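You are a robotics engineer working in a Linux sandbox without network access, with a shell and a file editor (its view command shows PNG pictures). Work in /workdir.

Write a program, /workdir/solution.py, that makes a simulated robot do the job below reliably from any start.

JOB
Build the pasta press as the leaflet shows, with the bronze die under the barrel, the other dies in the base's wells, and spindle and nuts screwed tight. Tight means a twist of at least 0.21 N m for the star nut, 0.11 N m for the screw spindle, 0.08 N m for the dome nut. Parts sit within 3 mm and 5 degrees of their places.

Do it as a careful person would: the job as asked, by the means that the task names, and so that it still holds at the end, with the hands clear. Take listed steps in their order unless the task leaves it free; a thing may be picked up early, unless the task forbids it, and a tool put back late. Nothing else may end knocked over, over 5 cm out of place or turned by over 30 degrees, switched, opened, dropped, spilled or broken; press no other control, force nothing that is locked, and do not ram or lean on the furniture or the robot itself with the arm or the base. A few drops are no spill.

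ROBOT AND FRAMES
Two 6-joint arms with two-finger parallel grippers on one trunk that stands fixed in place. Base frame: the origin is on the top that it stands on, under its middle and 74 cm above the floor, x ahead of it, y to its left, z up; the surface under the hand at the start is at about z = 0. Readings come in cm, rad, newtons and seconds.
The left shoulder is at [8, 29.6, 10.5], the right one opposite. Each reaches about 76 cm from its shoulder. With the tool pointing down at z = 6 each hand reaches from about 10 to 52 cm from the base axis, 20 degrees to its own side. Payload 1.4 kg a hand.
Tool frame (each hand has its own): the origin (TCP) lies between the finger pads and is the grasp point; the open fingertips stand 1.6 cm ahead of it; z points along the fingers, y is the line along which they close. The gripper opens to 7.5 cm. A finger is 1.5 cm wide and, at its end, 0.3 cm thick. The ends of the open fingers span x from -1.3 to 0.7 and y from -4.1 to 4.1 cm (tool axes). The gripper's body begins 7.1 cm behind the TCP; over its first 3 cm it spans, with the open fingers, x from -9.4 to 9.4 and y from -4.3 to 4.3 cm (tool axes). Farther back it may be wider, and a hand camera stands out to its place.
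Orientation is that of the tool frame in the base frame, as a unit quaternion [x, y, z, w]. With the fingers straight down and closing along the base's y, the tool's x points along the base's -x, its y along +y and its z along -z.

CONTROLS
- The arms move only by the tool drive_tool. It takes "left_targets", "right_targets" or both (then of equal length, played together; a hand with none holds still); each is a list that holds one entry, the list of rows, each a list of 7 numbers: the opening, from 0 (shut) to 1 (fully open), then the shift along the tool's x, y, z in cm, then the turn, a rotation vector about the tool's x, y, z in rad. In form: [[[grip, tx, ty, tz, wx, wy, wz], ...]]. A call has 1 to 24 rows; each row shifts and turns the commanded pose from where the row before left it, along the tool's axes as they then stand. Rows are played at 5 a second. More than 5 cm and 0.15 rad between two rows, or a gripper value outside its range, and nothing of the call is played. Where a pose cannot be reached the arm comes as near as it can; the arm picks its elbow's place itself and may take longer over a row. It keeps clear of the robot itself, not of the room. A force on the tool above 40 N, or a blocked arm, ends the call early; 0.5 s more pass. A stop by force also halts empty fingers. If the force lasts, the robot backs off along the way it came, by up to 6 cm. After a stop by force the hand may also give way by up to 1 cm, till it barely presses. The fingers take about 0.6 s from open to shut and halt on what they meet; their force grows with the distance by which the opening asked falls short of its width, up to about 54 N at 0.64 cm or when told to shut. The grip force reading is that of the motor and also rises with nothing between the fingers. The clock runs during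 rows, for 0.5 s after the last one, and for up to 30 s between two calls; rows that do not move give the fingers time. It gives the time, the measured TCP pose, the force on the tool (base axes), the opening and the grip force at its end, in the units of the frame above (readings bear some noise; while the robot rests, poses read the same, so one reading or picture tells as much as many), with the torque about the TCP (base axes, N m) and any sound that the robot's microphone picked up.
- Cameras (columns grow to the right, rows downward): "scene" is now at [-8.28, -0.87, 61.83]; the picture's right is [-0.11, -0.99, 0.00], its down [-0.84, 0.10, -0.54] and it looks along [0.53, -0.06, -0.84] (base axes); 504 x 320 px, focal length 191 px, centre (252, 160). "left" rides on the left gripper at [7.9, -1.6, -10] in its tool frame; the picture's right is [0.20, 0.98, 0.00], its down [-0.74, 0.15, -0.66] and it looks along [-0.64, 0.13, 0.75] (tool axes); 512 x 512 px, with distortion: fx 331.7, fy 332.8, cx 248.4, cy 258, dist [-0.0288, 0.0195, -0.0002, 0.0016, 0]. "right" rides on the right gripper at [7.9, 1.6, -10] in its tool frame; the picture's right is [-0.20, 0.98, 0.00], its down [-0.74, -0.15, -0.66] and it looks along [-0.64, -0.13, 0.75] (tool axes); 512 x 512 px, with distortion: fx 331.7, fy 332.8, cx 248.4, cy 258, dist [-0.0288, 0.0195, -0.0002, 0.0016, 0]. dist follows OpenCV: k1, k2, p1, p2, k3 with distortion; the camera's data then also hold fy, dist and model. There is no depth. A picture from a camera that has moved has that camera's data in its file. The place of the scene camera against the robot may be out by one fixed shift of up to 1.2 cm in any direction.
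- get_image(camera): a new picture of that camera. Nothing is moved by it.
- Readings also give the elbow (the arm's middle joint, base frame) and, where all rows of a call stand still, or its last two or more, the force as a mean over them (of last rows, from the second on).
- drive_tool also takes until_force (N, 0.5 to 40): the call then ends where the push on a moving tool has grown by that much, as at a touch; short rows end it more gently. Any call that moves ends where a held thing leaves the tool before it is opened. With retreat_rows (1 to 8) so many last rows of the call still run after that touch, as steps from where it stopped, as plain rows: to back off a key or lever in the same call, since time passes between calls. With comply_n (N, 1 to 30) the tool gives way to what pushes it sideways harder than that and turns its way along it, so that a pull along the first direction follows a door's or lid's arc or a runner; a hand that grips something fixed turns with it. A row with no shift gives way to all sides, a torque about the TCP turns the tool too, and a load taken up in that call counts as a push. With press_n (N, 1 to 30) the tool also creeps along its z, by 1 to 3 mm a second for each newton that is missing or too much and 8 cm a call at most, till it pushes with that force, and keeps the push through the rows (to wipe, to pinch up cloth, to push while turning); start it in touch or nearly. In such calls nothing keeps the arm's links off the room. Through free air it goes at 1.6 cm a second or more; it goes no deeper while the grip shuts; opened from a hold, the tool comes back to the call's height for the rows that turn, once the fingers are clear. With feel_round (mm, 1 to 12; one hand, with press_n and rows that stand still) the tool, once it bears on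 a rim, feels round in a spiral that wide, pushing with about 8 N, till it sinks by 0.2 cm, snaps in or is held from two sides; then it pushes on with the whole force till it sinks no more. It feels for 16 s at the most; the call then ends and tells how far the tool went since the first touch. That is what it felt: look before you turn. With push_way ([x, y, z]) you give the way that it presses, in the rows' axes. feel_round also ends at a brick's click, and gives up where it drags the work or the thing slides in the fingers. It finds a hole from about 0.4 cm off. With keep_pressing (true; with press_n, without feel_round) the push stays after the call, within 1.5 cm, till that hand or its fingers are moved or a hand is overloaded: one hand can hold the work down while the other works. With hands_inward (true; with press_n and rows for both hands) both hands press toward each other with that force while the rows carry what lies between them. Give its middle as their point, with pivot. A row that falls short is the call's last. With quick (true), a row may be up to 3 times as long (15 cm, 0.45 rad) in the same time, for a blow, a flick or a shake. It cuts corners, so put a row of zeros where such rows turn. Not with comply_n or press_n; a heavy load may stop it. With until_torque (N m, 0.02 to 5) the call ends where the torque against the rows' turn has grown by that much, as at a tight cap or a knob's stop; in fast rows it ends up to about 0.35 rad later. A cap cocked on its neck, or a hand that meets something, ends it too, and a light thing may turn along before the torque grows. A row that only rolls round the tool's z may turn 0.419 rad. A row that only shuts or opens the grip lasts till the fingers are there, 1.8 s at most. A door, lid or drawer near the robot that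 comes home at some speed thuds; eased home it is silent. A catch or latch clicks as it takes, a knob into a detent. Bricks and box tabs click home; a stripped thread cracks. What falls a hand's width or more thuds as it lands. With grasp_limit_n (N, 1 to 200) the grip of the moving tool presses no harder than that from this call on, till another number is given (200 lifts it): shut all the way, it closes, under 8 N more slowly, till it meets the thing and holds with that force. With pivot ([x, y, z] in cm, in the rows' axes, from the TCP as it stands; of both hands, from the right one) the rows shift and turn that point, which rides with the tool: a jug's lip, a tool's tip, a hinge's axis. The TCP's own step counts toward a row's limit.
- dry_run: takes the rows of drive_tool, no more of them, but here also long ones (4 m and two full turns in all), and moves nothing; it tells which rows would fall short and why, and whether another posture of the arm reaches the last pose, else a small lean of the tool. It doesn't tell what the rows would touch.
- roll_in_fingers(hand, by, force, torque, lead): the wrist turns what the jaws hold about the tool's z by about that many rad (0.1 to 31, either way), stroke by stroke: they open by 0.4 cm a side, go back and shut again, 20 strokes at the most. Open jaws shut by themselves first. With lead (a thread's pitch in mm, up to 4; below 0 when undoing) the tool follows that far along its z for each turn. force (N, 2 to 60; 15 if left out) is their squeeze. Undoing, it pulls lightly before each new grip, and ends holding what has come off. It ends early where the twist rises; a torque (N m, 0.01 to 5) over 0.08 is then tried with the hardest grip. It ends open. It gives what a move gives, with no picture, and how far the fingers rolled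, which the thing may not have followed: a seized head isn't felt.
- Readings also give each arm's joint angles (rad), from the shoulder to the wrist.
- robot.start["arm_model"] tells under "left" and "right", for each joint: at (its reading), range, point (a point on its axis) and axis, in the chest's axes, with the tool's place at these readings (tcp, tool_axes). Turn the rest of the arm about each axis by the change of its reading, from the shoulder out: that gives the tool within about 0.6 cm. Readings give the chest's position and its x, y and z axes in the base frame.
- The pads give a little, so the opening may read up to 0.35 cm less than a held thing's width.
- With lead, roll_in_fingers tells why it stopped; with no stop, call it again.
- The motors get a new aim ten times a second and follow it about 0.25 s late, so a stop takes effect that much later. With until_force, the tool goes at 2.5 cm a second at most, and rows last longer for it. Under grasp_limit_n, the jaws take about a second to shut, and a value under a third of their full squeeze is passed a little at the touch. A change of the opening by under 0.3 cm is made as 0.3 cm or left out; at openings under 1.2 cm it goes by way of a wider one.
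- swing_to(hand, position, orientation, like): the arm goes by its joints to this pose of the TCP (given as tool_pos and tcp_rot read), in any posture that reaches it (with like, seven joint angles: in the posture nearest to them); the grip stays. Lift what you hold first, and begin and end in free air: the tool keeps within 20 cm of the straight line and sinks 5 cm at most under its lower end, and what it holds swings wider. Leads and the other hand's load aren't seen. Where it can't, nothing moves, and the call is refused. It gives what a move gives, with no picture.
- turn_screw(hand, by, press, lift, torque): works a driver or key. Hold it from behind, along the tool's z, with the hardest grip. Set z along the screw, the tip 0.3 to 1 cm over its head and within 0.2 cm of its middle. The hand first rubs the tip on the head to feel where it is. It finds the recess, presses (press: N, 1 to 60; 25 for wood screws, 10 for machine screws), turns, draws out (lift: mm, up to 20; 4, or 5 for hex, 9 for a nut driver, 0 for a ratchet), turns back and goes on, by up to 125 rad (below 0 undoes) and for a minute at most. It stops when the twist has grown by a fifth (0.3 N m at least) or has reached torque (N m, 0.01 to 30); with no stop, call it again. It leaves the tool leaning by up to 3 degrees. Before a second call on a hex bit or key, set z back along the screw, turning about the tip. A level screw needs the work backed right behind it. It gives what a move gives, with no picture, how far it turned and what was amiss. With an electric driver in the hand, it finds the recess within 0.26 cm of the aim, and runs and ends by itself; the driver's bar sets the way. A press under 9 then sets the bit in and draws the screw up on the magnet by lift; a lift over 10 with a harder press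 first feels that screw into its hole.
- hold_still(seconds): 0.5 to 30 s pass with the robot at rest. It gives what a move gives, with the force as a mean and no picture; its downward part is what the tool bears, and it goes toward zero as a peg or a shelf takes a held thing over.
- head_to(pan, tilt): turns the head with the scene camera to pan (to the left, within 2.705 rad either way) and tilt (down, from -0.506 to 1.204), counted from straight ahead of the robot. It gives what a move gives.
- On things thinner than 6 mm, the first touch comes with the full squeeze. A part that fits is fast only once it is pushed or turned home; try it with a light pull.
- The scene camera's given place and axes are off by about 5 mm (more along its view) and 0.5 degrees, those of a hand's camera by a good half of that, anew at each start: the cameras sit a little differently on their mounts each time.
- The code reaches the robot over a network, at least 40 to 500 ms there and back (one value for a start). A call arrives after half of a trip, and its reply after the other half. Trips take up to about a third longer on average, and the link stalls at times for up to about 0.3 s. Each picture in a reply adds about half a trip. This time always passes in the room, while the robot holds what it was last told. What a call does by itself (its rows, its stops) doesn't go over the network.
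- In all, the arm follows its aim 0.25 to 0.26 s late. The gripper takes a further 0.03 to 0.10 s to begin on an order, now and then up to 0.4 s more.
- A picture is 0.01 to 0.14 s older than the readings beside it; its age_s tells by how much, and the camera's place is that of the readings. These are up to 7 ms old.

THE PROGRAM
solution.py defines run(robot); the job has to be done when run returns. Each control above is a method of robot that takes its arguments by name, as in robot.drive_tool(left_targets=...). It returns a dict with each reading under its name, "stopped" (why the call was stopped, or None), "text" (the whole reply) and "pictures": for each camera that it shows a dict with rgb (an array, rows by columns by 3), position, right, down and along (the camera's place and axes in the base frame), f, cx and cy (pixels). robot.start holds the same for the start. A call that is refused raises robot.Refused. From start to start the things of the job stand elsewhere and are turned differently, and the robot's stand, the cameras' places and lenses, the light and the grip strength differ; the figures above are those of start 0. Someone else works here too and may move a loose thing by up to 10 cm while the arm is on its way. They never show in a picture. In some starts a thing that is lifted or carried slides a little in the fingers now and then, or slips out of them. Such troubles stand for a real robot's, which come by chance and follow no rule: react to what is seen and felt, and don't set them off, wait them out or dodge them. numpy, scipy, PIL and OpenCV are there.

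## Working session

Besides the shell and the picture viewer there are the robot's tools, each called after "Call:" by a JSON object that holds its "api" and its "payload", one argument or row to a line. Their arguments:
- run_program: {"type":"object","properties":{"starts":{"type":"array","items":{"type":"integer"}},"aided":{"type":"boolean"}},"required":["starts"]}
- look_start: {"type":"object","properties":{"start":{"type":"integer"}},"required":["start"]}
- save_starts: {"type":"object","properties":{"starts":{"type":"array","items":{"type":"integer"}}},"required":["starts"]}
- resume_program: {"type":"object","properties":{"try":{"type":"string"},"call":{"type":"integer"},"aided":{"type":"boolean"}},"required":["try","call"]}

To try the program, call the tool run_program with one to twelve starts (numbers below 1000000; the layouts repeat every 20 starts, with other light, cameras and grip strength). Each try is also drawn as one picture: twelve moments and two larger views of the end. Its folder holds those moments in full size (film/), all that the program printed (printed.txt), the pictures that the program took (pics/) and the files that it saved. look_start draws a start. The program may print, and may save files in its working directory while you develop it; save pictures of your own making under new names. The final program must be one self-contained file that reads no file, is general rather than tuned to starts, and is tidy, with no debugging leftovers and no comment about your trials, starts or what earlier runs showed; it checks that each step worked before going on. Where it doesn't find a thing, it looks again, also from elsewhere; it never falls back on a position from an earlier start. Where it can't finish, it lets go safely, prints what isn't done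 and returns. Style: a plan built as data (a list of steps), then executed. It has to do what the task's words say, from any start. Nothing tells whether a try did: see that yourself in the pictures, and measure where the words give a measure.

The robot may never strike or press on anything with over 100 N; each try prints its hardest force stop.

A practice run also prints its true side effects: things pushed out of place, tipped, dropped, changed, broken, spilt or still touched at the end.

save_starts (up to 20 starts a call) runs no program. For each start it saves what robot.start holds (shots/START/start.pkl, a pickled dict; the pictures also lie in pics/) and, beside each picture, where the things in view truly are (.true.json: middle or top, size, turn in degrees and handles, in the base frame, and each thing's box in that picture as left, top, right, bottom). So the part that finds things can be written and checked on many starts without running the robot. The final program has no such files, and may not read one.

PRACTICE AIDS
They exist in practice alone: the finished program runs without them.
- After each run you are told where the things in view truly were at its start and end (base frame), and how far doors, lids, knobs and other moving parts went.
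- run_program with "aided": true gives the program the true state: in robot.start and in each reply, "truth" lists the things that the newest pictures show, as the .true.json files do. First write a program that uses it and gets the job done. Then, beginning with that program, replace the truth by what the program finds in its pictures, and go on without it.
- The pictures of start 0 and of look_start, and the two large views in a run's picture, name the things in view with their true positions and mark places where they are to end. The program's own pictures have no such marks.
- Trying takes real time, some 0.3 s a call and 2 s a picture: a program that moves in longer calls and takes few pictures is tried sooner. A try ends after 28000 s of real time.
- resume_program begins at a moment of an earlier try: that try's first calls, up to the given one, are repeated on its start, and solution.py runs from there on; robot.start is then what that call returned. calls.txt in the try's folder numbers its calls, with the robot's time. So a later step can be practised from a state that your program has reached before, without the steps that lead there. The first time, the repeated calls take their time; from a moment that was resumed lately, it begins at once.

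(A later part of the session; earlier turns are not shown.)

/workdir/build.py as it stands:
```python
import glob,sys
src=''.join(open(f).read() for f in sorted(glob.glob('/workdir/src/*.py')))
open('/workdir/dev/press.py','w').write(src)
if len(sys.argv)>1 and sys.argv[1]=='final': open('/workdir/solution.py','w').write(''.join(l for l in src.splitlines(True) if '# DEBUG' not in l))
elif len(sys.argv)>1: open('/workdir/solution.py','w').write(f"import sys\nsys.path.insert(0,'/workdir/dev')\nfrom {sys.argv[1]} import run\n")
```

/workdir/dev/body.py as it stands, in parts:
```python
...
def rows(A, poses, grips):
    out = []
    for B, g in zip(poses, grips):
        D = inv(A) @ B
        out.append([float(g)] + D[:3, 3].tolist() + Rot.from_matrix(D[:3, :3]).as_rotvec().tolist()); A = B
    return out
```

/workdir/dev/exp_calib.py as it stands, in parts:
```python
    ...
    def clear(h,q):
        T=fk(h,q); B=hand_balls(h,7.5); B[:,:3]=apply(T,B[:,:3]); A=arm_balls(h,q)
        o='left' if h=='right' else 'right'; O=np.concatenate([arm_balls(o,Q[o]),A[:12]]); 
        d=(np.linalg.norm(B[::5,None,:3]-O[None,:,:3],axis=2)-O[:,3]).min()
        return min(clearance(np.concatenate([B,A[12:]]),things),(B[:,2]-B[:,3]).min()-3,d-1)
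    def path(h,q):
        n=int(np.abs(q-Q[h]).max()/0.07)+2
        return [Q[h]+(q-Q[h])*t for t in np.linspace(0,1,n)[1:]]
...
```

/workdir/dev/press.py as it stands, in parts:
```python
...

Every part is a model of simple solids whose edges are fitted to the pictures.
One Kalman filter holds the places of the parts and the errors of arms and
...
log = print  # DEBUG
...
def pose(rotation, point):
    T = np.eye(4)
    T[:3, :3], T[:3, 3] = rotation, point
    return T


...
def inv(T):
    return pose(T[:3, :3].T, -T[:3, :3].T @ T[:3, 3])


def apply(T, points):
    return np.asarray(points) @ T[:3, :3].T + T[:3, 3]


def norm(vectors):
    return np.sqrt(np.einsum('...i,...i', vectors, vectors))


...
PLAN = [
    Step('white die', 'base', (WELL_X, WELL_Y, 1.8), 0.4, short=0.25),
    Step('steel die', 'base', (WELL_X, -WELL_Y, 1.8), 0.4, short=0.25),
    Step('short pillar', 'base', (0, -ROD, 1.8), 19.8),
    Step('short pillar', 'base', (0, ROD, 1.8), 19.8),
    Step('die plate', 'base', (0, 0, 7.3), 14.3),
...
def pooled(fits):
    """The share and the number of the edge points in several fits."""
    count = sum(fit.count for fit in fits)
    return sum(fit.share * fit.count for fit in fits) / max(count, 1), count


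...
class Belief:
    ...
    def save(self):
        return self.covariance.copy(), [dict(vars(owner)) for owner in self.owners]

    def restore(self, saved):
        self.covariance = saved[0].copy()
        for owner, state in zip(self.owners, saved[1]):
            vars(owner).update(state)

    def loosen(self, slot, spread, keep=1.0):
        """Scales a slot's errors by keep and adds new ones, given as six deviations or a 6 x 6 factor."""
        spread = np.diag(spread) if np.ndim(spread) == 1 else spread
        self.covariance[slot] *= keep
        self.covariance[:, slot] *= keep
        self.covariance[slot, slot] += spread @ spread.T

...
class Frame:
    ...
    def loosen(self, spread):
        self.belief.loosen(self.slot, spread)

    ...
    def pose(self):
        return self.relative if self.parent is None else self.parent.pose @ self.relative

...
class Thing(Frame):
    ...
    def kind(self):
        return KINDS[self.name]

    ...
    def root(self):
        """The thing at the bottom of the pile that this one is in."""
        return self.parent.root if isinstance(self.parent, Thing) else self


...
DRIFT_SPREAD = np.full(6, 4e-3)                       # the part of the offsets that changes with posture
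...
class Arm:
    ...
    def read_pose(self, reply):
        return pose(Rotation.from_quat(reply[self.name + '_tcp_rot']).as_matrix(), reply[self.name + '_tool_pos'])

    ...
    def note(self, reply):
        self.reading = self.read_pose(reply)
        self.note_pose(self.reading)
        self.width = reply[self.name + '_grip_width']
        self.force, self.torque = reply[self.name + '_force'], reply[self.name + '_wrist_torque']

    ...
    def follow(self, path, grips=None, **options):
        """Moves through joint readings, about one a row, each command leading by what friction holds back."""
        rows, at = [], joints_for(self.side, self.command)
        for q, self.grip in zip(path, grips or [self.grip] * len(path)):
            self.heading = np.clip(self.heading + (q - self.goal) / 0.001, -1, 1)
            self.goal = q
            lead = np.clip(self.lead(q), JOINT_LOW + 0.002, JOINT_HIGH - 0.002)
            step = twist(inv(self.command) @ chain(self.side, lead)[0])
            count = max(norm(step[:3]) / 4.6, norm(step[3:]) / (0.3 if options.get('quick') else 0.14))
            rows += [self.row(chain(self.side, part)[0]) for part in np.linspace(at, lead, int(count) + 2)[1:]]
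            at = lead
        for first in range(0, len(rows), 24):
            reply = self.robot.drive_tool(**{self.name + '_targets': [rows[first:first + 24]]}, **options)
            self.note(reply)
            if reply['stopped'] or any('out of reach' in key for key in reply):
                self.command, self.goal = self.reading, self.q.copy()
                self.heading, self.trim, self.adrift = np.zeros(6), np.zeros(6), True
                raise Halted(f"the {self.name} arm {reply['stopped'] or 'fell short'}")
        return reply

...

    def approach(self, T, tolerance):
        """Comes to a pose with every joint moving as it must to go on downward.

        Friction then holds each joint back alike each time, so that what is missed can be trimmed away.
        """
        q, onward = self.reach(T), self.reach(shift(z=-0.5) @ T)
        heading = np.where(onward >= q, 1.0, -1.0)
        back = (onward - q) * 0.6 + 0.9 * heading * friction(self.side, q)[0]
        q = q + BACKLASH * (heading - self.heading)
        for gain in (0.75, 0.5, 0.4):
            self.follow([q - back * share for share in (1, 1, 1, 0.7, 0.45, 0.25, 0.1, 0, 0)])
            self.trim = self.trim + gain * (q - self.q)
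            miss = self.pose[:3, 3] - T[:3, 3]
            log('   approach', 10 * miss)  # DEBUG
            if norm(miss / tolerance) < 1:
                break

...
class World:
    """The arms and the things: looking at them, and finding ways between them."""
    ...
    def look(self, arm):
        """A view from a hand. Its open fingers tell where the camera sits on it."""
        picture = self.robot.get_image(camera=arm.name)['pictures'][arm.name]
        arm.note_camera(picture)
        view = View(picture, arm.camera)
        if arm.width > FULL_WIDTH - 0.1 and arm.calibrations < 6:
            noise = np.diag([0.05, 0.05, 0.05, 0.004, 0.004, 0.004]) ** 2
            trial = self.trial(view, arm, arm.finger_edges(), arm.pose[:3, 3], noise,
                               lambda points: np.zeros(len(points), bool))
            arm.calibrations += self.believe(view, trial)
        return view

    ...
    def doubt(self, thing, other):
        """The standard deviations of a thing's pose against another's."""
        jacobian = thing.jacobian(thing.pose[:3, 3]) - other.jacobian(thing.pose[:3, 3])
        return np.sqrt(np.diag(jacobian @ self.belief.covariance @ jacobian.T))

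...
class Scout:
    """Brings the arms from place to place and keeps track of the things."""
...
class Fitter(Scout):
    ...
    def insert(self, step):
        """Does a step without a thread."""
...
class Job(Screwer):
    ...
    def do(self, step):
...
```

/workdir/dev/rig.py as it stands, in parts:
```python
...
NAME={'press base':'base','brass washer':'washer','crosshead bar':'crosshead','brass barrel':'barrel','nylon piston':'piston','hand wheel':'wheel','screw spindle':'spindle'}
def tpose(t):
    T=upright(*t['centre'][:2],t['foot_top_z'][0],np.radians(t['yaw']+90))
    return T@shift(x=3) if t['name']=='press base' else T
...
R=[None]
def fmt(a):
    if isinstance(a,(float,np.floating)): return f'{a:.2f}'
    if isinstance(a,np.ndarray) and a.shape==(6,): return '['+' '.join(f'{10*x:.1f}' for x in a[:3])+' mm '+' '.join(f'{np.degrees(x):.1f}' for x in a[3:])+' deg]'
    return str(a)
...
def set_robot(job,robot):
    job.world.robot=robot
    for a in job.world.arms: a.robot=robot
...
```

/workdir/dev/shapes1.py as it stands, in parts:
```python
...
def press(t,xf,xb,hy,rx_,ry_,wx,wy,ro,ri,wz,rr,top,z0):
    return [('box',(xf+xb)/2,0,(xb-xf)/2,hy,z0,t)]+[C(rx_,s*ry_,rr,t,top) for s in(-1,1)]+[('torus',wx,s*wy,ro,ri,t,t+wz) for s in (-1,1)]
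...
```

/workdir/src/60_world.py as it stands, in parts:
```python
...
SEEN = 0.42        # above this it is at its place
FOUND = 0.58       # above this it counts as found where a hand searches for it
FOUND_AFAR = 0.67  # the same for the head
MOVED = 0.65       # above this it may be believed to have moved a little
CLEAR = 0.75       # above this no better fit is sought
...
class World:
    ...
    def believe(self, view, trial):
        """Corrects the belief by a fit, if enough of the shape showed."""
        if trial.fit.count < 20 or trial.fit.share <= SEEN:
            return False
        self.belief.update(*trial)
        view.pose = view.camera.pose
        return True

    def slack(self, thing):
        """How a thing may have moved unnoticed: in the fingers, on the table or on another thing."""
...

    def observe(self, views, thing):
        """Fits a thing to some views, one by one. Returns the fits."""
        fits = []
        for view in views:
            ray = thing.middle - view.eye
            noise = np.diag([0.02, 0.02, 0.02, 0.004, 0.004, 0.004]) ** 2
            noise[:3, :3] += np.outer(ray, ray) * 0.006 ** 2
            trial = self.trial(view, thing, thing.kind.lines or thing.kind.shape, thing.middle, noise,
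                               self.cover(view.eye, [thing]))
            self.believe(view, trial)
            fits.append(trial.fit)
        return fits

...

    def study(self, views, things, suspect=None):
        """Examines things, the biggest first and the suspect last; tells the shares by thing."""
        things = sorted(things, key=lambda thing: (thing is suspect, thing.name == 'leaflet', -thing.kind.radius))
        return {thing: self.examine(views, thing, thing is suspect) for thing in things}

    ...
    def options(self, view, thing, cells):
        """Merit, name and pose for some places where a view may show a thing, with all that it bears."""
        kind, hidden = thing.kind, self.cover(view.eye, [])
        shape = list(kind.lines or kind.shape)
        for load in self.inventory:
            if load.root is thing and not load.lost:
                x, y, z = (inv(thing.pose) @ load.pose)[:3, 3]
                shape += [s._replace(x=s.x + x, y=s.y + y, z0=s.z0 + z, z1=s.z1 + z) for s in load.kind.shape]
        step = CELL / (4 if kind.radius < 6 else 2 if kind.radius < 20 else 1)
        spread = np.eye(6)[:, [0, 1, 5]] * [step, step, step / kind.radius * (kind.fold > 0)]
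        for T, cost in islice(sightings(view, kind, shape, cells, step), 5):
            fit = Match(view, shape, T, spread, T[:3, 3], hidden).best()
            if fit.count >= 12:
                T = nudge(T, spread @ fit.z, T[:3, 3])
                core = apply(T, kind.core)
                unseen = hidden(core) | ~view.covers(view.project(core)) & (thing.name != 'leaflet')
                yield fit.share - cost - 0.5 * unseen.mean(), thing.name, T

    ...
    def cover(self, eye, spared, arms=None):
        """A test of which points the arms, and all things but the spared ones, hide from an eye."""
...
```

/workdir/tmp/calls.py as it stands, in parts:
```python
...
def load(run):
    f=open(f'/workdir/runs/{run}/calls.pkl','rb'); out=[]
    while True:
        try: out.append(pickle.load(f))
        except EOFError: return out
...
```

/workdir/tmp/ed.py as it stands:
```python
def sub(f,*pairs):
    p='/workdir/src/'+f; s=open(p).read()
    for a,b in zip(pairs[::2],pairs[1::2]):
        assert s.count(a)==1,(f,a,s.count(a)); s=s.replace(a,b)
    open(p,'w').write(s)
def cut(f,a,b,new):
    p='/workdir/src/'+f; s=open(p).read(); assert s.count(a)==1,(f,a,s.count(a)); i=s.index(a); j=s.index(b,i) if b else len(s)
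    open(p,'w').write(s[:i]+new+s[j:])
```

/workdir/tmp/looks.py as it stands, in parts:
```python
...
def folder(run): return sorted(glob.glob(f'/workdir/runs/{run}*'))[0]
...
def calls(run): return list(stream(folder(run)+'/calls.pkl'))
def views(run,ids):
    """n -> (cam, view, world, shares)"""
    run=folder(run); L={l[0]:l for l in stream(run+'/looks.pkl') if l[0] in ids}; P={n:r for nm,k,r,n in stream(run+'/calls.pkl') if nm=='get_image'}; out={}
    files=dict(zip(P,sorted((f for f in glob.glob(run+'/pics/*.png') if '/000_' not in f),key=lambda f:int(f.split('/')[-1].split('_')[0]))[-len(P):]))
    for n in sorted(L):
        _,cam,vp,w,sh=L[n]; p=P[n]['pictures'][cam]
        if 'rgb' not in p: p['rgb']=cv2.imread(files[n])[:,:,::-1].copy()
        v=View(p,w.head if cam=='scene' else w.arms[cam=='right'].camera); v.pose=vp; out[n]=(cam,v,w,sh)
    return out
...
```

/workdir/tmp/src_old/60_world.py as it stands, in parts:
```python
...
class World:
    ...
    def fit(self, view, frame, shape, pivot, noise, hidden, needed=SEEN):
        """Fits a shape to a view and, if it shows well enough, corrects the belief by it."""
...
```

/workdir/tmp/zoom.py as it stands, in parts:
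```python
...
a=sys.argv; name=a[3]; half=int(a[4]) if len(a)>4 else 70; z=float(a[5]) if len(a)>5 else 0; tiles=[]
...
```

```bash
cd /workdir/tmp; cat zoom.py; cat > b4.py <<'E'
from looks import *
run,name=sys.argv[1],sys.argv[2]; ids=eval(sys.argv[3]); V=views(run,ids); np.set_printoptions(precision=2,suppress=True,linewidth=200)
base=None
for nm,kw,r,n in calls(run):
    for t in r.get('truth',[]):
        if t['name']=='press base': base=tpose(t); bn=n
    if n in V:
        cam,v,w,sh=V[n]; B=w.the('base').pose; me=[a.load for a in w.arms if a.load]
        tr=[(inv(base)@tpose(t))[:3,3] for t in r['truth'] if NAME.get(t['name'],t['name'])==name]
        print(n,cam,'base seen',bn,base[:3,3],'eye',apply(inv(B),v.eye).round(0),'belief',[(inv(B)@t.pose)[:3,3] for t in me],'true',tr)
E
python3 b4.py 029_start166 "star nut" "[283,284,286,287,290,291,296,297,306,307,350,351,367,368,371,372,374,375]"; python3 zoom.py 029_start166 "[286,287,290,291,371,372,374,375]" "star nut" 3 0
```

```text
from looks import *
a=sys.argv; name=a[3]; half=int(a[4]) if len(a)>4 else 70; z=float(a[5]) if len(a)>5 else 0; tiles=[]
for n,(cam,v,w,sh) in views(a[1],eval(a[2])).items():
    ts=[t for t in w.inventory if t.name==name]; t=next((t for t in ts if t.parent in w.arms),min(ts,key=lambda t:norm(v.project(t.middle)-256)+999*t.mounted))
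    tiles.append(tile(n,cam,v,w,sh,v.project(apply(t.pose,[0,0,z])),half,400,t,len(a)<7))
sheet(tiles)
283 left base seen 283 [36.87 10.82  0.  ] eye [-12.  -7.  29.] belief [array([ 0.41, -6.05, 23.06])] true [array([-21.07,  34.55,   0.  ])]
284 right base seen 284 [36.87 10.82  0.  ] eye [ -3. -30.  26.] belief [array([ 0.41, -6.05, 23.06])] true [array([-21.07,  34.55,   0.  ])]
286 left base seen 286 [36.87 10.82  0.  ] eye [-13.  -7.  28.] belief [array([ 0.01, -6.14, 22.04])] true [array([-21.07,  34.55,   0.  ])]
287 right base seen 287 [36.87 10.82  0.  ] eye [ -3. -30.  26.] belief [array([ 0.01, -6.14, 22.04])] true [array([-21.07,  34.55,   0.  ])]
290 left base seen 290 [36.87 10.82  0.  ] eye [-13.  -7.  27.] belief [array([ 0.04, -6.29, 21.46])] true [array([-21.07,  34.55,   0.  ])]
291 right base seen 291 [36.87 10.82  0.  ] eye [ -3. -30.  26.] belief [array([ 0.04, -6.29, 21.46])] true [array([-21.07,  34.55,   0.  ])]
296 left base seen 296 [36.87 10.82  0.  ] eye [-13.  -7.  28.] belief [array([-0.03, -6.14, 21.99])] true [array([-21.07,  34.55,   0.  ])]
297 right base seen 297 [36.87 10.82  0.  ] eye [ -3. -30.  26.] belief [array([-0.03, -6.14, 21.99])] true [array([-21.07,  34.55,   0.  ])]
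306 left base seen 306 [36.87 10.82  0.  ] eye [-13.  -7.  28.] belief [array([ 0.06, -6.18, 21.98])] true [array([-21.07,  34.55,   0.  ])]
307 right base seen 307 [36.87 10.82  0.  ] eye [ -3. -30.  26.] belief [array([ 0.06, -6.18, 21.98])] true [array([-21.07,  34.55,   0.  ])]
350 left base seen 350 [36.87 10.82  0.  ] eye [-13.  -7.  28.] belief [array([-0.15, -6.25, 21.86])] true [array([-21.07,  34.55,   0.  ])]
351 right base seen 351 [36.87 10.82  0.  ] eye [ -2. -30.  26.] belief [array([-0.15, -6.25, 21.86])] true [array([-21.07,  34.55,   0.  ])]
367 left base seen 367 [36.87 10.82  0.  ] eye [-13.  -7.  29.] belief [array([-0.4 , -6.06, 23.19])] true [array([-21.07,  34.55,   0.  ])]
368 right base seen 368 [36.87 10.82  0.  ] eye [ -0. -31.  26.] belief [array([-0.4 , -6.06, 23.19])] true [array([-21.07,  34.55,   0.  ])]
371 left base seen 371 [36.87 10.82  0.  ] eye [-13.  -7.  28.] belief [array([-0.01, -6.27, 22.07])] true [array([-21.07,  34.55,   0.  ])]
372 right base seen 372 [36.87 10.82  0.  ] eye [ -0. -31.  26.] belief [array([-0.01, -6.27, 22.07])] true [array([-21.07,  34.55,   0.  ])]
374 left base seen 374 [36.87 10.82  0.  ] eye [-12.  -7.  27.] belief [array([ 0.02, -6.2 , 20.91])] true [array([-21.07,  34.55,   0.  ])]
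375 right base seen 375 [36.87 10.82  0.  ] eye [ -0. -31.  26.] belief [array([ 0.02, -6.2 , 20.91])] true [array([-21.07,  34.55,   0.  ])]
```

View /workdir/tmp/m0.png

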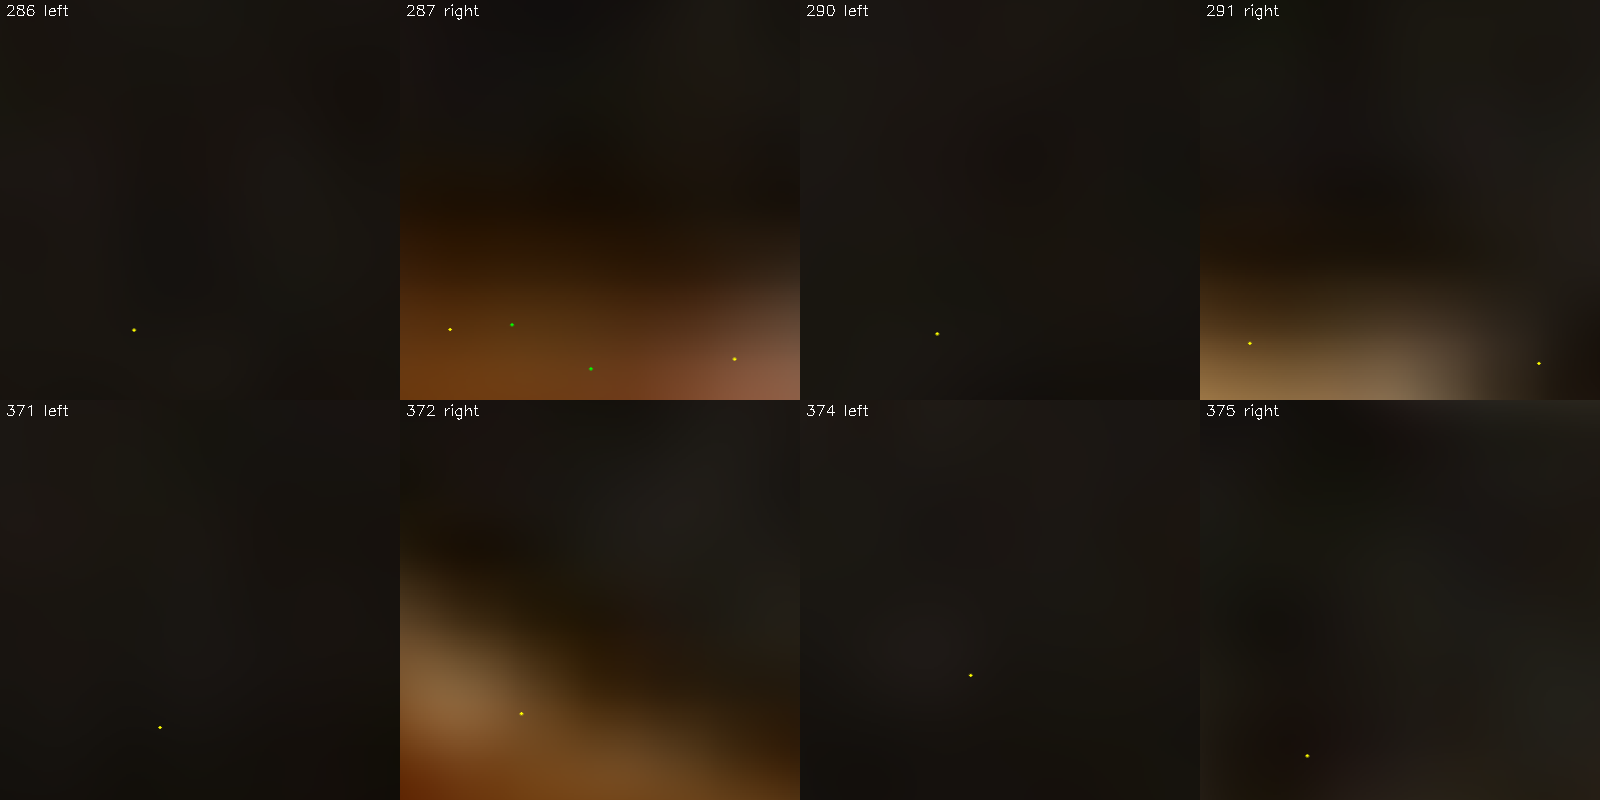

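```bash
cd /workdir/tmp; python3 zoom.py 029_start166 "[286,287,290,291,371,372,374,375]" "star nut" 60 0
```

```text
(no output)
```

View /workdir/tmp/m0.png

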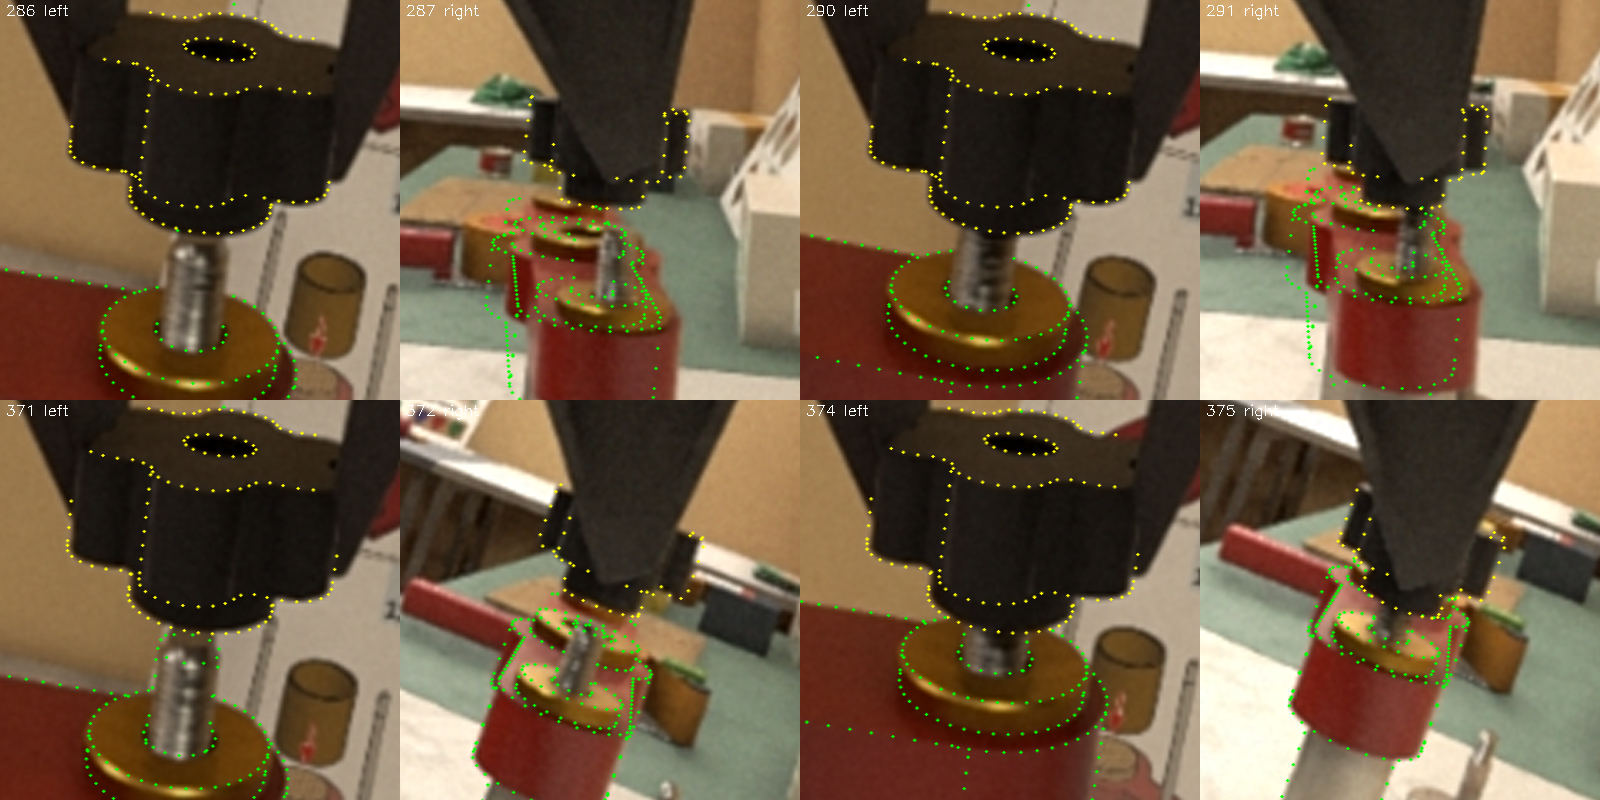

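```bash
cd /workdir/tmp; ls; cat > replay.py <<'E'
"""replays recorded replies into the current code: replay(run, first_call, last_call)"""
from looks import *
import press, rig
class Done(Exception): pass
class Replay:
    class Refused(Exception): pass
    def __init__(s,run,first,last):
        s.dir=folder(run); C=calls(run); s.start=C[0][2]; s.C={n:(nm,r) for nm,k,r,n in C[1:]}; s.n=first; s.last=last; s.t=0
        P=[n for nm,k,r,n in C if nm=='get_image']
        s.files=dict(zip(P,sorted((f for f in glob.glob(s.dir+'/pics/*.png') if '/000_' not in f),key=lambda f:int(f.split('/')[-1].split('_')[0]))[-len(P):]))
    def __getattr__(s,name):
        def call(**k):
            n=s.n+1
            if name=='get_image':
                while n in s.C and s.C[n][0]=='drive_tool':
                    for a in s.job.world.arms:
                        if norm(a.reading[:3,3]-s.C[n][1][a.name+'_tool_pos'])>.02: a.note(s.C[n][1])
                    n+=1
            elif n in s.C and s.C[n][0]!=name:
                m=s.n
                while s.C[m][0]=='get_image': m-=1
                return s.C[m][1]
            if n>s.last or n not in s.C: raise Done
            nm,r=s.C[n]; s.n=n; s.t=r.get('t',s.t); s.truth=r.get('truth',[])
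            if nm=='get_image':
                if k['camera'] not in r['pictures']: print('out of step at',n); raise Done
                r['pictures'][k['camera']]['rgb']=cv2.imread(s.files[n])[:,:,::-1].copy()
            return r
        return call
def replay(run,first,last,quiet=False):
    rob=R[0]=Replay(run,first,last); job,k=pickle.load(open(f'{rob.dir}/st/{first}.pkl','rb')); set_robot(job,rob); rob.job=job
    World.study=rig._study
    press.log=(lambda *a:None) if quiet else lambda *a:print(rob.n,*[fmt(x) for x in a]) if not any(x in a[0] for x in('approach','travel','option','sight')) else None
    try:
        for step in PLAN[k:]: job.do(step)
    except Done: pass
    return job
E
cat > b5.py <<'E'
from replay import *
_obs=World.observe
def obs(w,views,thing):
    out=[]
    for v in views:
        before=thing.middle-v.camera.pose[:3,3]; sd=w.doubt(thing,v.camera)[:3]*10
        f=_obs(w,[v],thing)[0]; out.append(f)
        if f.count: print(f'      {v.n} {thing.name:12s} n {f.count:3d} share {f.share:.2f} z2 {f.z@f.z:5.1f} sd {sd.round(1)} moved {(10*(thing.middle-v.camera.pose[:3,3]-before)).round(1)}')
    return out
World.observe=obs
replay(sys.argv[1],int(sys.argv[2]),int(sys.argv[3]))
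E
python3 b5.py 029_start166 268 287
```

```text
a.png
a.py
b.py
b1.py
b2.py
b3.py
b4.py
best.pkl
c.py
cal1.pkl
cal1.py
cal2.py
cal3.py
cal4.py
cal5.py
cal5_0.pkl
cal5_1.pkl
cal6.pkl
cal6.py
cal7.py
cal8.py
calls.py
camtool.pkl
col.py
creep.py
crop.py
det.py
ed.py
ev.sh
ev.txt
findtest.py
foot.py
foot2.py
foot3.py
foot4.py
foot5.py
foot6.py
foot7.py
foot8.py
foot9.py
full.py
g1.py
g2.py
leaf.py
lens.py
lens2.py
looks.py
m0.png
m1.png
montage.py
o1.txt
o2.txt
ov.py
p1.py
plan.py
plot.py
press_029.py
shapefit.py
shapefit2.py
show.py
slides.py
speed.py
src_old
surv.py
t.py
t2.py
times.py
tint.py
w
wall.py
why.py
x.pkl
zoom.py
268 grasp left 0.97 35 False
      270 star nut     n 129 share 0.88 z2   1.2 sd [2.1 2.1 1.9] moved [0.2 1.3 0.1]
      273 star nut     n 163 share 0.86 z2   0.9 sd [1.2 1.3 1.3] moved [-0.1  0.5  0.1]
276 gripped 2.77 off [-0.6 0.4 -0.0 mm -0.2 -0.4 -0.1 deg]
      283 base         n  17 share 0.67 z2   0.5 sd [2.2 2.7 1.7] moved [0. 0. 0.]
      284 base         n  62 share 0.83 z2   7.8 sd [3.3 2.1 2.7] moved [-2.9  1.7  0.6]
      283 die plate    n  44 share 0.98 z2   0.8 sd [1.9 2.3 1.7] moved [-0.3 -0.   0.4]
      284 die plate    n  69 share 0.32 z2   4.5 sd [0.4 1.3 0.7] moved [0. 0. 0.]
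      283 crosshead    n 278 share 0.87 z2   0.7 sd [0.9 0.5 1.1] moved [ 0.3 -0.2 -0.1]
      284 crosshead    n 156 share 0.43 z2   2.4 sd [0.4 1.2 0.7] moved [ 0.2 -0.3 -0.5]
      283 washer       n  67 share 0.73 z2   1.6 sd [0.7 0.6 0.5] moved [-0.5 -0.4  0.3]
      284 washer       n  33 share 0.51 z2   0.8 sd [0.4 1.1 0.4] moved [-0.2 -0.1 -0.2]
      283 long pillar  n  34 share 0.95 z2   0.3 sd [0.5 0.4 0.5] moved [ 0.1  0.1 -0.1]
      284 long pillar  n  34 share 0.16 z2   0.8 sd [0.4 1.1 0.4] moved [0. 0. 0.]
      283 leaflet      n  43 share 0.99 z2   4.7 sd [1.  0.7 0.6] moved [-0.5 -0.1  0.3]
      284 leaflet      n  17 share 0.90 z2   3.0 sd [1.  1.4 0.7] moved [0. 0. 0.]
      283 star nut     n 114 share 0.89 z2   0.6 sd [1.8 0.6 1.7] moved [-0.3  0.2  0.5]
      284 star nut     n  47 share 0.85 z2  12.1 sd [0.9 1.1 0.6] moved [ 1.3 -0.4  0.5]
      286 base         n  18 share 0.76 z2   0.2 sd [1.1 1.3 0.9] moved [0. 0. 0.]
      287 base         n  18 share 0.62 z2   0.4 sd [0.6 1.1 0.3] moved [0. 0. 0.]
      286 die plate    n  81 share 0.92 z2   1.1 sd [0.9 1.1 0.9] moved [0.1 0.  0.5]
      287 die plate    n  59 share 0.28 z2   2.8 sd [0.4 1.1 0.3] moved [0. 0. 0.]
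      286 crosshead    n 286 share 0.86 z2   2.9 sd [0.5 0.4 0.6] moved [ 0.5 -0.1 -0.2]
      287 crosshead    n 160 share 0.44 z2   1.7 sd [0.3 1.  0.3] moved [-0.1  0.  -0.1]
      286 washer       n  68 share 0.76 z2   0.5 sd [0.5 0.3 0.4] moved [-0.1 -0.   0.2]
      287 washer       n  44 share 0.55 z2   0.8 sd [0.3 0.9 0.3] moved [ 0.  -0.1 -0.2]
      286 long pillar  n  50 share 0.95 z2   0.6 sd [0.4 0.3 0.4] moved [ 0.1  0.1 -0.1]
      287 long pillar  n  34 share 0.22 z2   0.3 sd [0.4 1.  0.3] moved [0. 0. 0.]
      286 leaflet      n  46 share 0.97 z2   3.9 sd [0.8 0.5 0.5] moved [-0.3 -0.1  0.1]
      287 leaflet      n  17 share 0.89 z2   1.6 sd [0.9 1.2 0.6] moved [0. 0. 0.]
      286 star nut     n 112 share 0.91 z2   2.6 sd [0.4 0.2 0.3] moved [-0.3  0.  -0.1]
      287 star nut     n  44 share 0.79 z2   6.3 sd [0.5 0.9 0.4] moved [ 0.4 -0.1  0.4]
287 miss [0.3 0.5 -0.6 mm 0.6 0.3 0.1 deg] sd [0.3 0.3 0.2 mm 0.3 0.3 0.5 deg]
```

```bash
cd /workdir/tmp; cat > b6.py <<'E'
"""per step: error of the held part against the base at each two-hand look, and the views' pooled shares"""
from replay import *
import os
acc={}; _obs=World.observe; rows=[]
def obs(w,views,thing):
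    fits=_obs(w,views,thing)
    for v,f in zip(views,fits): acc.setdefault(v.n,{})[thing]=f
    return fits
World.observe=obs
_gl=Scout.glance
def gl(j,arms,thing):
    acc.clear(); out=_gl(j,arms,thing); rob=R[0]; w=j.world
    if len(arms)==2 and thing.parent in w.arms:
        b=[tpose(t) for t in rob.truth if t['name']=='press base']; rel=(inv(w.the('base').pose)@thing.pose)[:3,3]
        e=min([rel-(inv(b[0])@tpose(t))[:3,3] for t in rob.truth if b and NAME.get(t['name'],t['name'])==thing.name],key=norm,default=np.full(3,9))
        sh=[pooled([f for t,f in d.items() if t.root.name=='base'])[0] for d in acc.values()]
        rows.append((rob.n,thing.name,e,sh,rel))
    return out
Scout.glance=gl
np.set_printoptions(precision=1,suppress=True); E=[]
for run in sys.argv[1].split(','):
    st=sorted(int(f[:-4]) for f in os.listdir(folder(run)+'/st'))
    for a,b in zip(st,st[1:]):
        rows.clear()
        try: replay(run,a,min(b,a+45),True)
        except Exception as e: print('   !',repr(e)[:80])
        if rows: print(run[-3:],a,rows[0][1],' | '.join(f"{10*e if norm(e)<2 else rel.round(2).tolist()[:2]} {sh[0]:.2f} {sh[-1]:.2f}" for n,nm,e,sh,rel in rows[:4]))
        E+=[norm(r[2][:2]) for r in rows[1:2] if norm(r[2])<2]
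print('mean mm',10*np.mean(E),'max',10*np.max(E),'cpu',time.process_time())
E
time python3 b6.py 029_start143,029_start166
```

```text
143 22 white die [ 0.5  0.  -0.1] 0.77 0.79 | [0.3 0.1 0.8] 0.74 0.81 | [ 1.  -0.1 -0.2] 0.73 0.81 | [ 1.  -0.5  0.5] 0.74 0.79
143 55 steel die [ 1.2 -0.4  1.2] 0.81 0.79 | [ 0.8 -0.3  0.5] 0.79 0.79 | [ 1.  -0.6  0.6] 0.81 0.78 | [ 0.6 -0.9 -0.1] 0.78 0.79
143 88 short pillar [ 0.7  2.1 -1.5] 0.95 0.83 | [ 1.4  1.  -1.6] 0.93 0.83 | [ 0.6  1.2 -1.3] 1.00 0.85
143 116 short pillar [ 0.2 -0.6  1. ] 0.85 0.83 | [ 0.8 -0.1  1.8] 0.94 0.84 | [ 1.2 -0.5  1.5] 0.98 0.87
143 143 die plate [-0.1 -0.5  2.1] 0.93 0.88 | [ 0.5 -0.1 -0.2] 0.94 0.88 | [ 0.   0.3 -0.4] 0.94 0.87 | [ 0.  -0.   0.2] 0.92 0.90
143 177 bronze die [1.  0.3 1.4] 0.86 0.79 | [ 0.1 -0.2  0.7] 0.87 0.76 | [ 0.9 -0.5  1.1] 0.87 0.75 | [ 0.5 -0.3  0.9] 0.84 0.78
143 208 barrel [-0.6 -1.6  1.7] 0.77 0.85 | [-0.1 -0.9  0.7] 0.79 0.85 | [ 0.7 -0.4  0.4] 0.77 0.85 | [ 0.7 -0.2  0.3] 0.77 0.84
143 248 piston [-0.  -0.6  1.6] 0.93 0.83 | [0.6 0.5 1.9] 0.95 0.83 | [ 0.5 -0.4  2.3] 0.94 0.84 | [ 0.4 -1.   1.3] 0.94 0.84
long pillar: the left arm stopped in row 14 (left hand): the force on the tool changed by as much as was asked; the commanded pose now lies on the row's line, as far along as the tool got
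143 284 long pillar [ 0.4  1.5 -1.2] 0.72 0.83 | [ 3.5 -0.1 -0.3] 0.74 0.83 | [ 0.7 -0.3 -1. ] 0.75 0.84 | [ 1.3  0.5 -1. ] 1.00 0.85
   ! KeyError('left')
143 352 long pillar [ 0.3  0.8 -0.3] 0.81 0.77 | [0.4 0.8 0.6] 0.86 0.79 | [0.5 0.1 0.3] 0.93 0.81
143 379 crosshead [ 0.6 -0.3  2. ] 0.92 0.87 | [ 0.8 -0.2  0.6] 0.90 0.87 | [0.3 0.  0.3] 0.93 0.85 | [ 0.1 -0.2  0.5] 0.89 0.86
143 410 washer [ 0.9  0.3 -0.5] 0.80 0.82 | [ 1.5 -0.5 -0.7] 0.81 0.81 | [ 1.1 -0.7 -0.5] 0.82 0.80
143 437 washer [-0.4  0.1  0.2] 0.87 0.84 | [0.1 0.  0.2] 0.88 0.84 | [-0.2 -0.5  0.3] 0.90 0.83
143 463 star nut [ 0.6 -0.8 -0.1] 0.86 0.80 | [ 0.5 -0.3 -0.3] 0.86 0.80 | [ 0.1 -0.8  0.2] 0.88 0.80
white die: the fingers missed the white die
out of step at 38
166 53 short pillar [1.3 0.  0.7] 0.88 0.87 | [0.7 0.7 0.1] 0.86 0.89 | [0.7 0.5 0.3] 0.86 0.90
166 83 die plate [0.5 0.3 2.4] 0.87 0.90 | [0.3 0.3 1. ] 0.89 0.90 | [0.9 0.3 0.5] 0.87 0.88 | [0.6 0.4 0.6] 0.85 0.89
bronze die: no free way for the left arm
out of step at 122
166 151 long pillar [-0.3  0.5 -0.8] 0.78 0.86 | [0.2 0.3 0.1] 0.79 0.86 | [ 0.4 -0.   0.3] 0.77 0.85 | [ 0.7  0.3 -0.9] 0.88 0.86
crosshead: the crosshead is not where it should be
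crosshead: the crosshead is missing
166 183 crosshead [1.4 0.6 1. ] 0.84 0.87 | [ 1.3  0.7 -0.5] 0.92 0.84 | [0.8 0.9 1.2] 0.87 0.84
166 216 washer [ 1.9  0.1 -0.4] 0.77 0.87 | [ 1.5 -0.3 -0.2] 0.76 0.87 | [ 1.7  0.2 -0.7] 0.78 0.86
166 243 washer [0.7 0.1 0.2] 0.86 0.89 | [ 1.  -0.2 -0. ] 0.85 0.89 | [ 0.4 -0.   0.6] 0.88 0.89
166 268 star nut [0.41, -6.05] 0.86 0.46 | [0.01, -6.14] 0.86 0.41 | [0.04, -6.29] 0.86 0.34 | [-0.12, -6.14] 0.86 0.41
out of step at 362
mean mm 0.9635504046620347 max 3.472221983867765 cpu 144.105099033
real	2m11.713s
user	2m21.642s
sys	0m2.929s
```

```bash
cd /workdir; cp -r src src_v29; cat > tmp/e1.py <<'E'
import sys; sys.path.insert(0,'/workdir/tmp'); from ed import *
cut('60_world.py','    def observe(self, views, thing):','    def study(self, views, things','''    def pile(self, thing):
        """A thing and all that it bears, and their shape in its frame."""
        members = [thing] + [load for load in self.inventory if load.root is thing and load is not thing and not load.lost]
        shape = []
        for member in members:
            for s in member.kind.lines or member.kind.shape:
                x, y, z = apply(inv(thing.pose) @ member.pose, [s.x, s.y, 0])
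                shape.append(s if member is thing else s._replace(x=x, y=y, z0=s.z0 + z, z1=s.z1 + z))
        return members, shape

    def observe(self, views, thing):
        """Fits a thing, with all that it bears, to some views, one by one. Returns the fits."""
        (members, shape), fits = self.pile(thing), []
        for view in views:
            ray = thing.middle - view.eye
            noise = np.diag([0.02, 0.02, 0.02, 0.004, 0.004, 0.004]) ** 2
            noise[:3, :3] += np.outer(ray, ray) * 0.006 ** 2
            trial = self.trial(view, thing, shape, thing.middle, noise, self.cover(view.eye, members))
            self.believe(view, trial)
            fits.append(trial.fit)
        return fits

    def examine(self, views, thing, suspect=False):
        """Observes a thing; tells the best share of its edges that showed, or None if it is out of sight.

        A suspect, or a big thing that fits badly, has moved by its slack if that fits clearly better.
        """
        before = self.belief.save()
        fits = self.observe(views, thing)
        share, count = pooled(fits)
        askew = thing.parent is None and any(fit.count > 80 and fit.share < ASKEW for fit in fits)
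        if askew or suspect and count >= 20 and share < CLEAR:
            best, needed = self.belief.save(), max(share + 0.1, MOVED)
            for order in permutations(views):
                self.belief.restore(before)
                thing.loosen(self.slack(thing))
                for arm in self.arms:
                    self.belief.loosen(arm.drift.slot, askew * DRIFT_SPREAD)
                wide = self.observe(order, thing)
                log('   slack', thing.name, share, count, *pooled(wide), pooled(wide)[0] > needed)  # DEBUG
                if pooled(wide)[0] > needed and pooled(wide)[1] > max(0.7 * count, 30):
                    best, needed, fits = self.belief.save(), pooled(wide)[0], wide
            self.belief.restore(best)
            for view in views:
                view.pose = view.camera.pose
        least = 12 if views[0].camera is self.head else 20
        return max((fit.share for fit in fits if fit.count >= least), default=None)

''')
sub('60_world.py','''        kind, hidden = thing.kind, self.cover(view.eye, [])
        shape = list(kind.lines or kind.shape)
        for load in self.inventory:
            if load.root is thing and not load.lost:
                x, y, z = (inv(thing.pose) @ load.pose)[:3, 3]
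                shape += [s._replace(x=s.x + x, y=s.y + y, z0=s.z0 + z, z1=s.z1 + z) for s in load.kind.shape]
''','''        kind, shape, hidden = thing.kind, self.pile(thing)[1], self.cover(view.eye, [])
''','''FOUND = 0.58 ''','''ASKEW = 0.55       # below this a big thing is not quite where it is believed to be
FOUND = 0.58 ''')
E
cat tmp/ed.py; python3 tmp/e1.py && python3 build.py && cd tmp && python3 b5.py 029_start166 268 287 | grep -v leaflet
```

```text
def sub(f,*pairs):
    p='/workdir/src/'+f; s=open(p).read()
    for a,b in zip(pairs[::2],pairs[1::2]):
        assert s.count(a)==1,(f,a,s.count(a)); s=s.replace(a,b)
    open(p,'w').write(s)
def cut(f,a,b,new):
    p='/workdir/src/'+f; s=open(p).read(); assert s.count(a)==1,(f,a,s.count(a)); i=s.index(a); j=s.index(b,i) if b else len(s)
    open(p,'w').write(s[:i]+new+s[j:])
268 grasp left 0.97 35 False
      270 star nut     n 129 share 0.88 z2   1.2 sd [2.1 2.1 1.9] moved [0.2 1.3 0.1]
      273 star nut     n 163 share 0.86 z2   0.9 sd [1.2 1.3 1.3] moved [-0.1  0.5  0.1]
276 gripped 2.77 off [-0.6 0.4 -0.0 mm -0.2 -0.4 -0.1 deg]
      283 base         n 393 share 0.86 z2   0.8 sd [2.2 2.7 1.7] moved [-0.1 -0.2 -0.2]
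      284 base         n 353 share 0.81 z2   0.5 sd [3.3 2.1 2.7] moved [-0.  -0.   0.3]
      283 die plate    n  43 share 0.98 z2   0.4 sd [0.5 0.5 0.7] moved [-0.1 -0.   0.2]
      284 die plate    n  57 share 0.95 z2   0.3 sd [0.3 1.  0.5] moved [-0.1 -0.1  0.1]
      283 crosshead    n 277 share 0.87 z2   0.6 sd [0.5 0.4 0.7] moved [ 0.  -0.   0.2]
      284 crosshead    n 161 share 0.83 z2   0.6 sd [0.3 0.9 0.5] moved [ 0.2  0.4 -0.4]
      283 washer       n  67 share 0.73 z2   1.9 sd [0.6 0.5 0.5] moved [-0.3 -0.5  0.2]
      284 washer       n  45 share 0.64 z2   0.3 sd [0.4 0.8 0.4] moved [-0.2 -0.1  0.1]
      283 long pillar  n  34 share 0.95 z2   0.1 sd [0.4 0.3 0.4] moved [-0.  0. -0.]
      284 long pillar  n  34 share 0.92 z2   0.0 sd [0.3 0.7 0.3] moved [-0.  -0.1  0. ]
      283 star nut     n 114 share 0.89 z2   0.6 sd [1.8 0.6 1.7] moved [-0.3  0.2  0.5]
      284 star nut     n  45 share 0.84 z2   5.0 sd [0.9 0.8 0.5] moved [-1.8 -0.2  0.9]
      286 base         n 457 share 0.88 z2   1.5 sd [1.1 1.3 0.9] moved [ 0.5 -0.   0.1]
      287 base         n 331 share 0.83 z2   0.3 sd [0.4 0.7 0.3] moved [ 0.  -0.1 -0.1]
      286 die plate    n  81 share 0.93 z2   0.6 sd [0.4 0.4 0.5] moved [-0.2 -0.   0.2]
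      287 die plate    n  54 share 0.93 z2   0.2 sd [0.2 0.6 0.3] moved [-0. -0.  0.]
      286 crosshead    n 283 share 0.86 z2   1.7 sd [0.4 0.3 0.5] moved [ 0.2 -0.1 -0.1]
      287 crosshead    n 161 share 0.84 z2   0.4 sd [0.2 0.6 0.3] moved [ 0.1  0.  -0.1]
      286 washer       n  68 share 0.76 z2   0.6 sd [0.4 0.3 0.4] moved [-0.1 -0.1  0.2]
      287 washer       n  45 share 0.68 z2   0.2 sd [0.3 0.6 0.2] moved [ 0.1 -0.  -0.1]
      286 long pillar  n  50 share 0.95 z2   0.3 sd [0.3 0.2 0.3] moved [ 0.  0. -0.]
      287 long pillar  n  33 share 0.90 z2   0.0 sd [0.2 0.5 0.3] moved [ 0. -0.  0.]
      286 star nut     n 116 share 0.90 z2   1.8 sd [0.4 0.2 0.2] moved [ 0.2  0.1 -0.1]
      287 star nut     n  40 share 0.82 z2   0.5 sd [0.4 0.6 0.3] moved [-0.2  0.   0.1]
287 miss [-3.2 1.8 0.3 mm 0.8 0.4 0.1 deg] sd [0.3 0.2 0.2 mm 0.3 0.3 0.5 deg]
```

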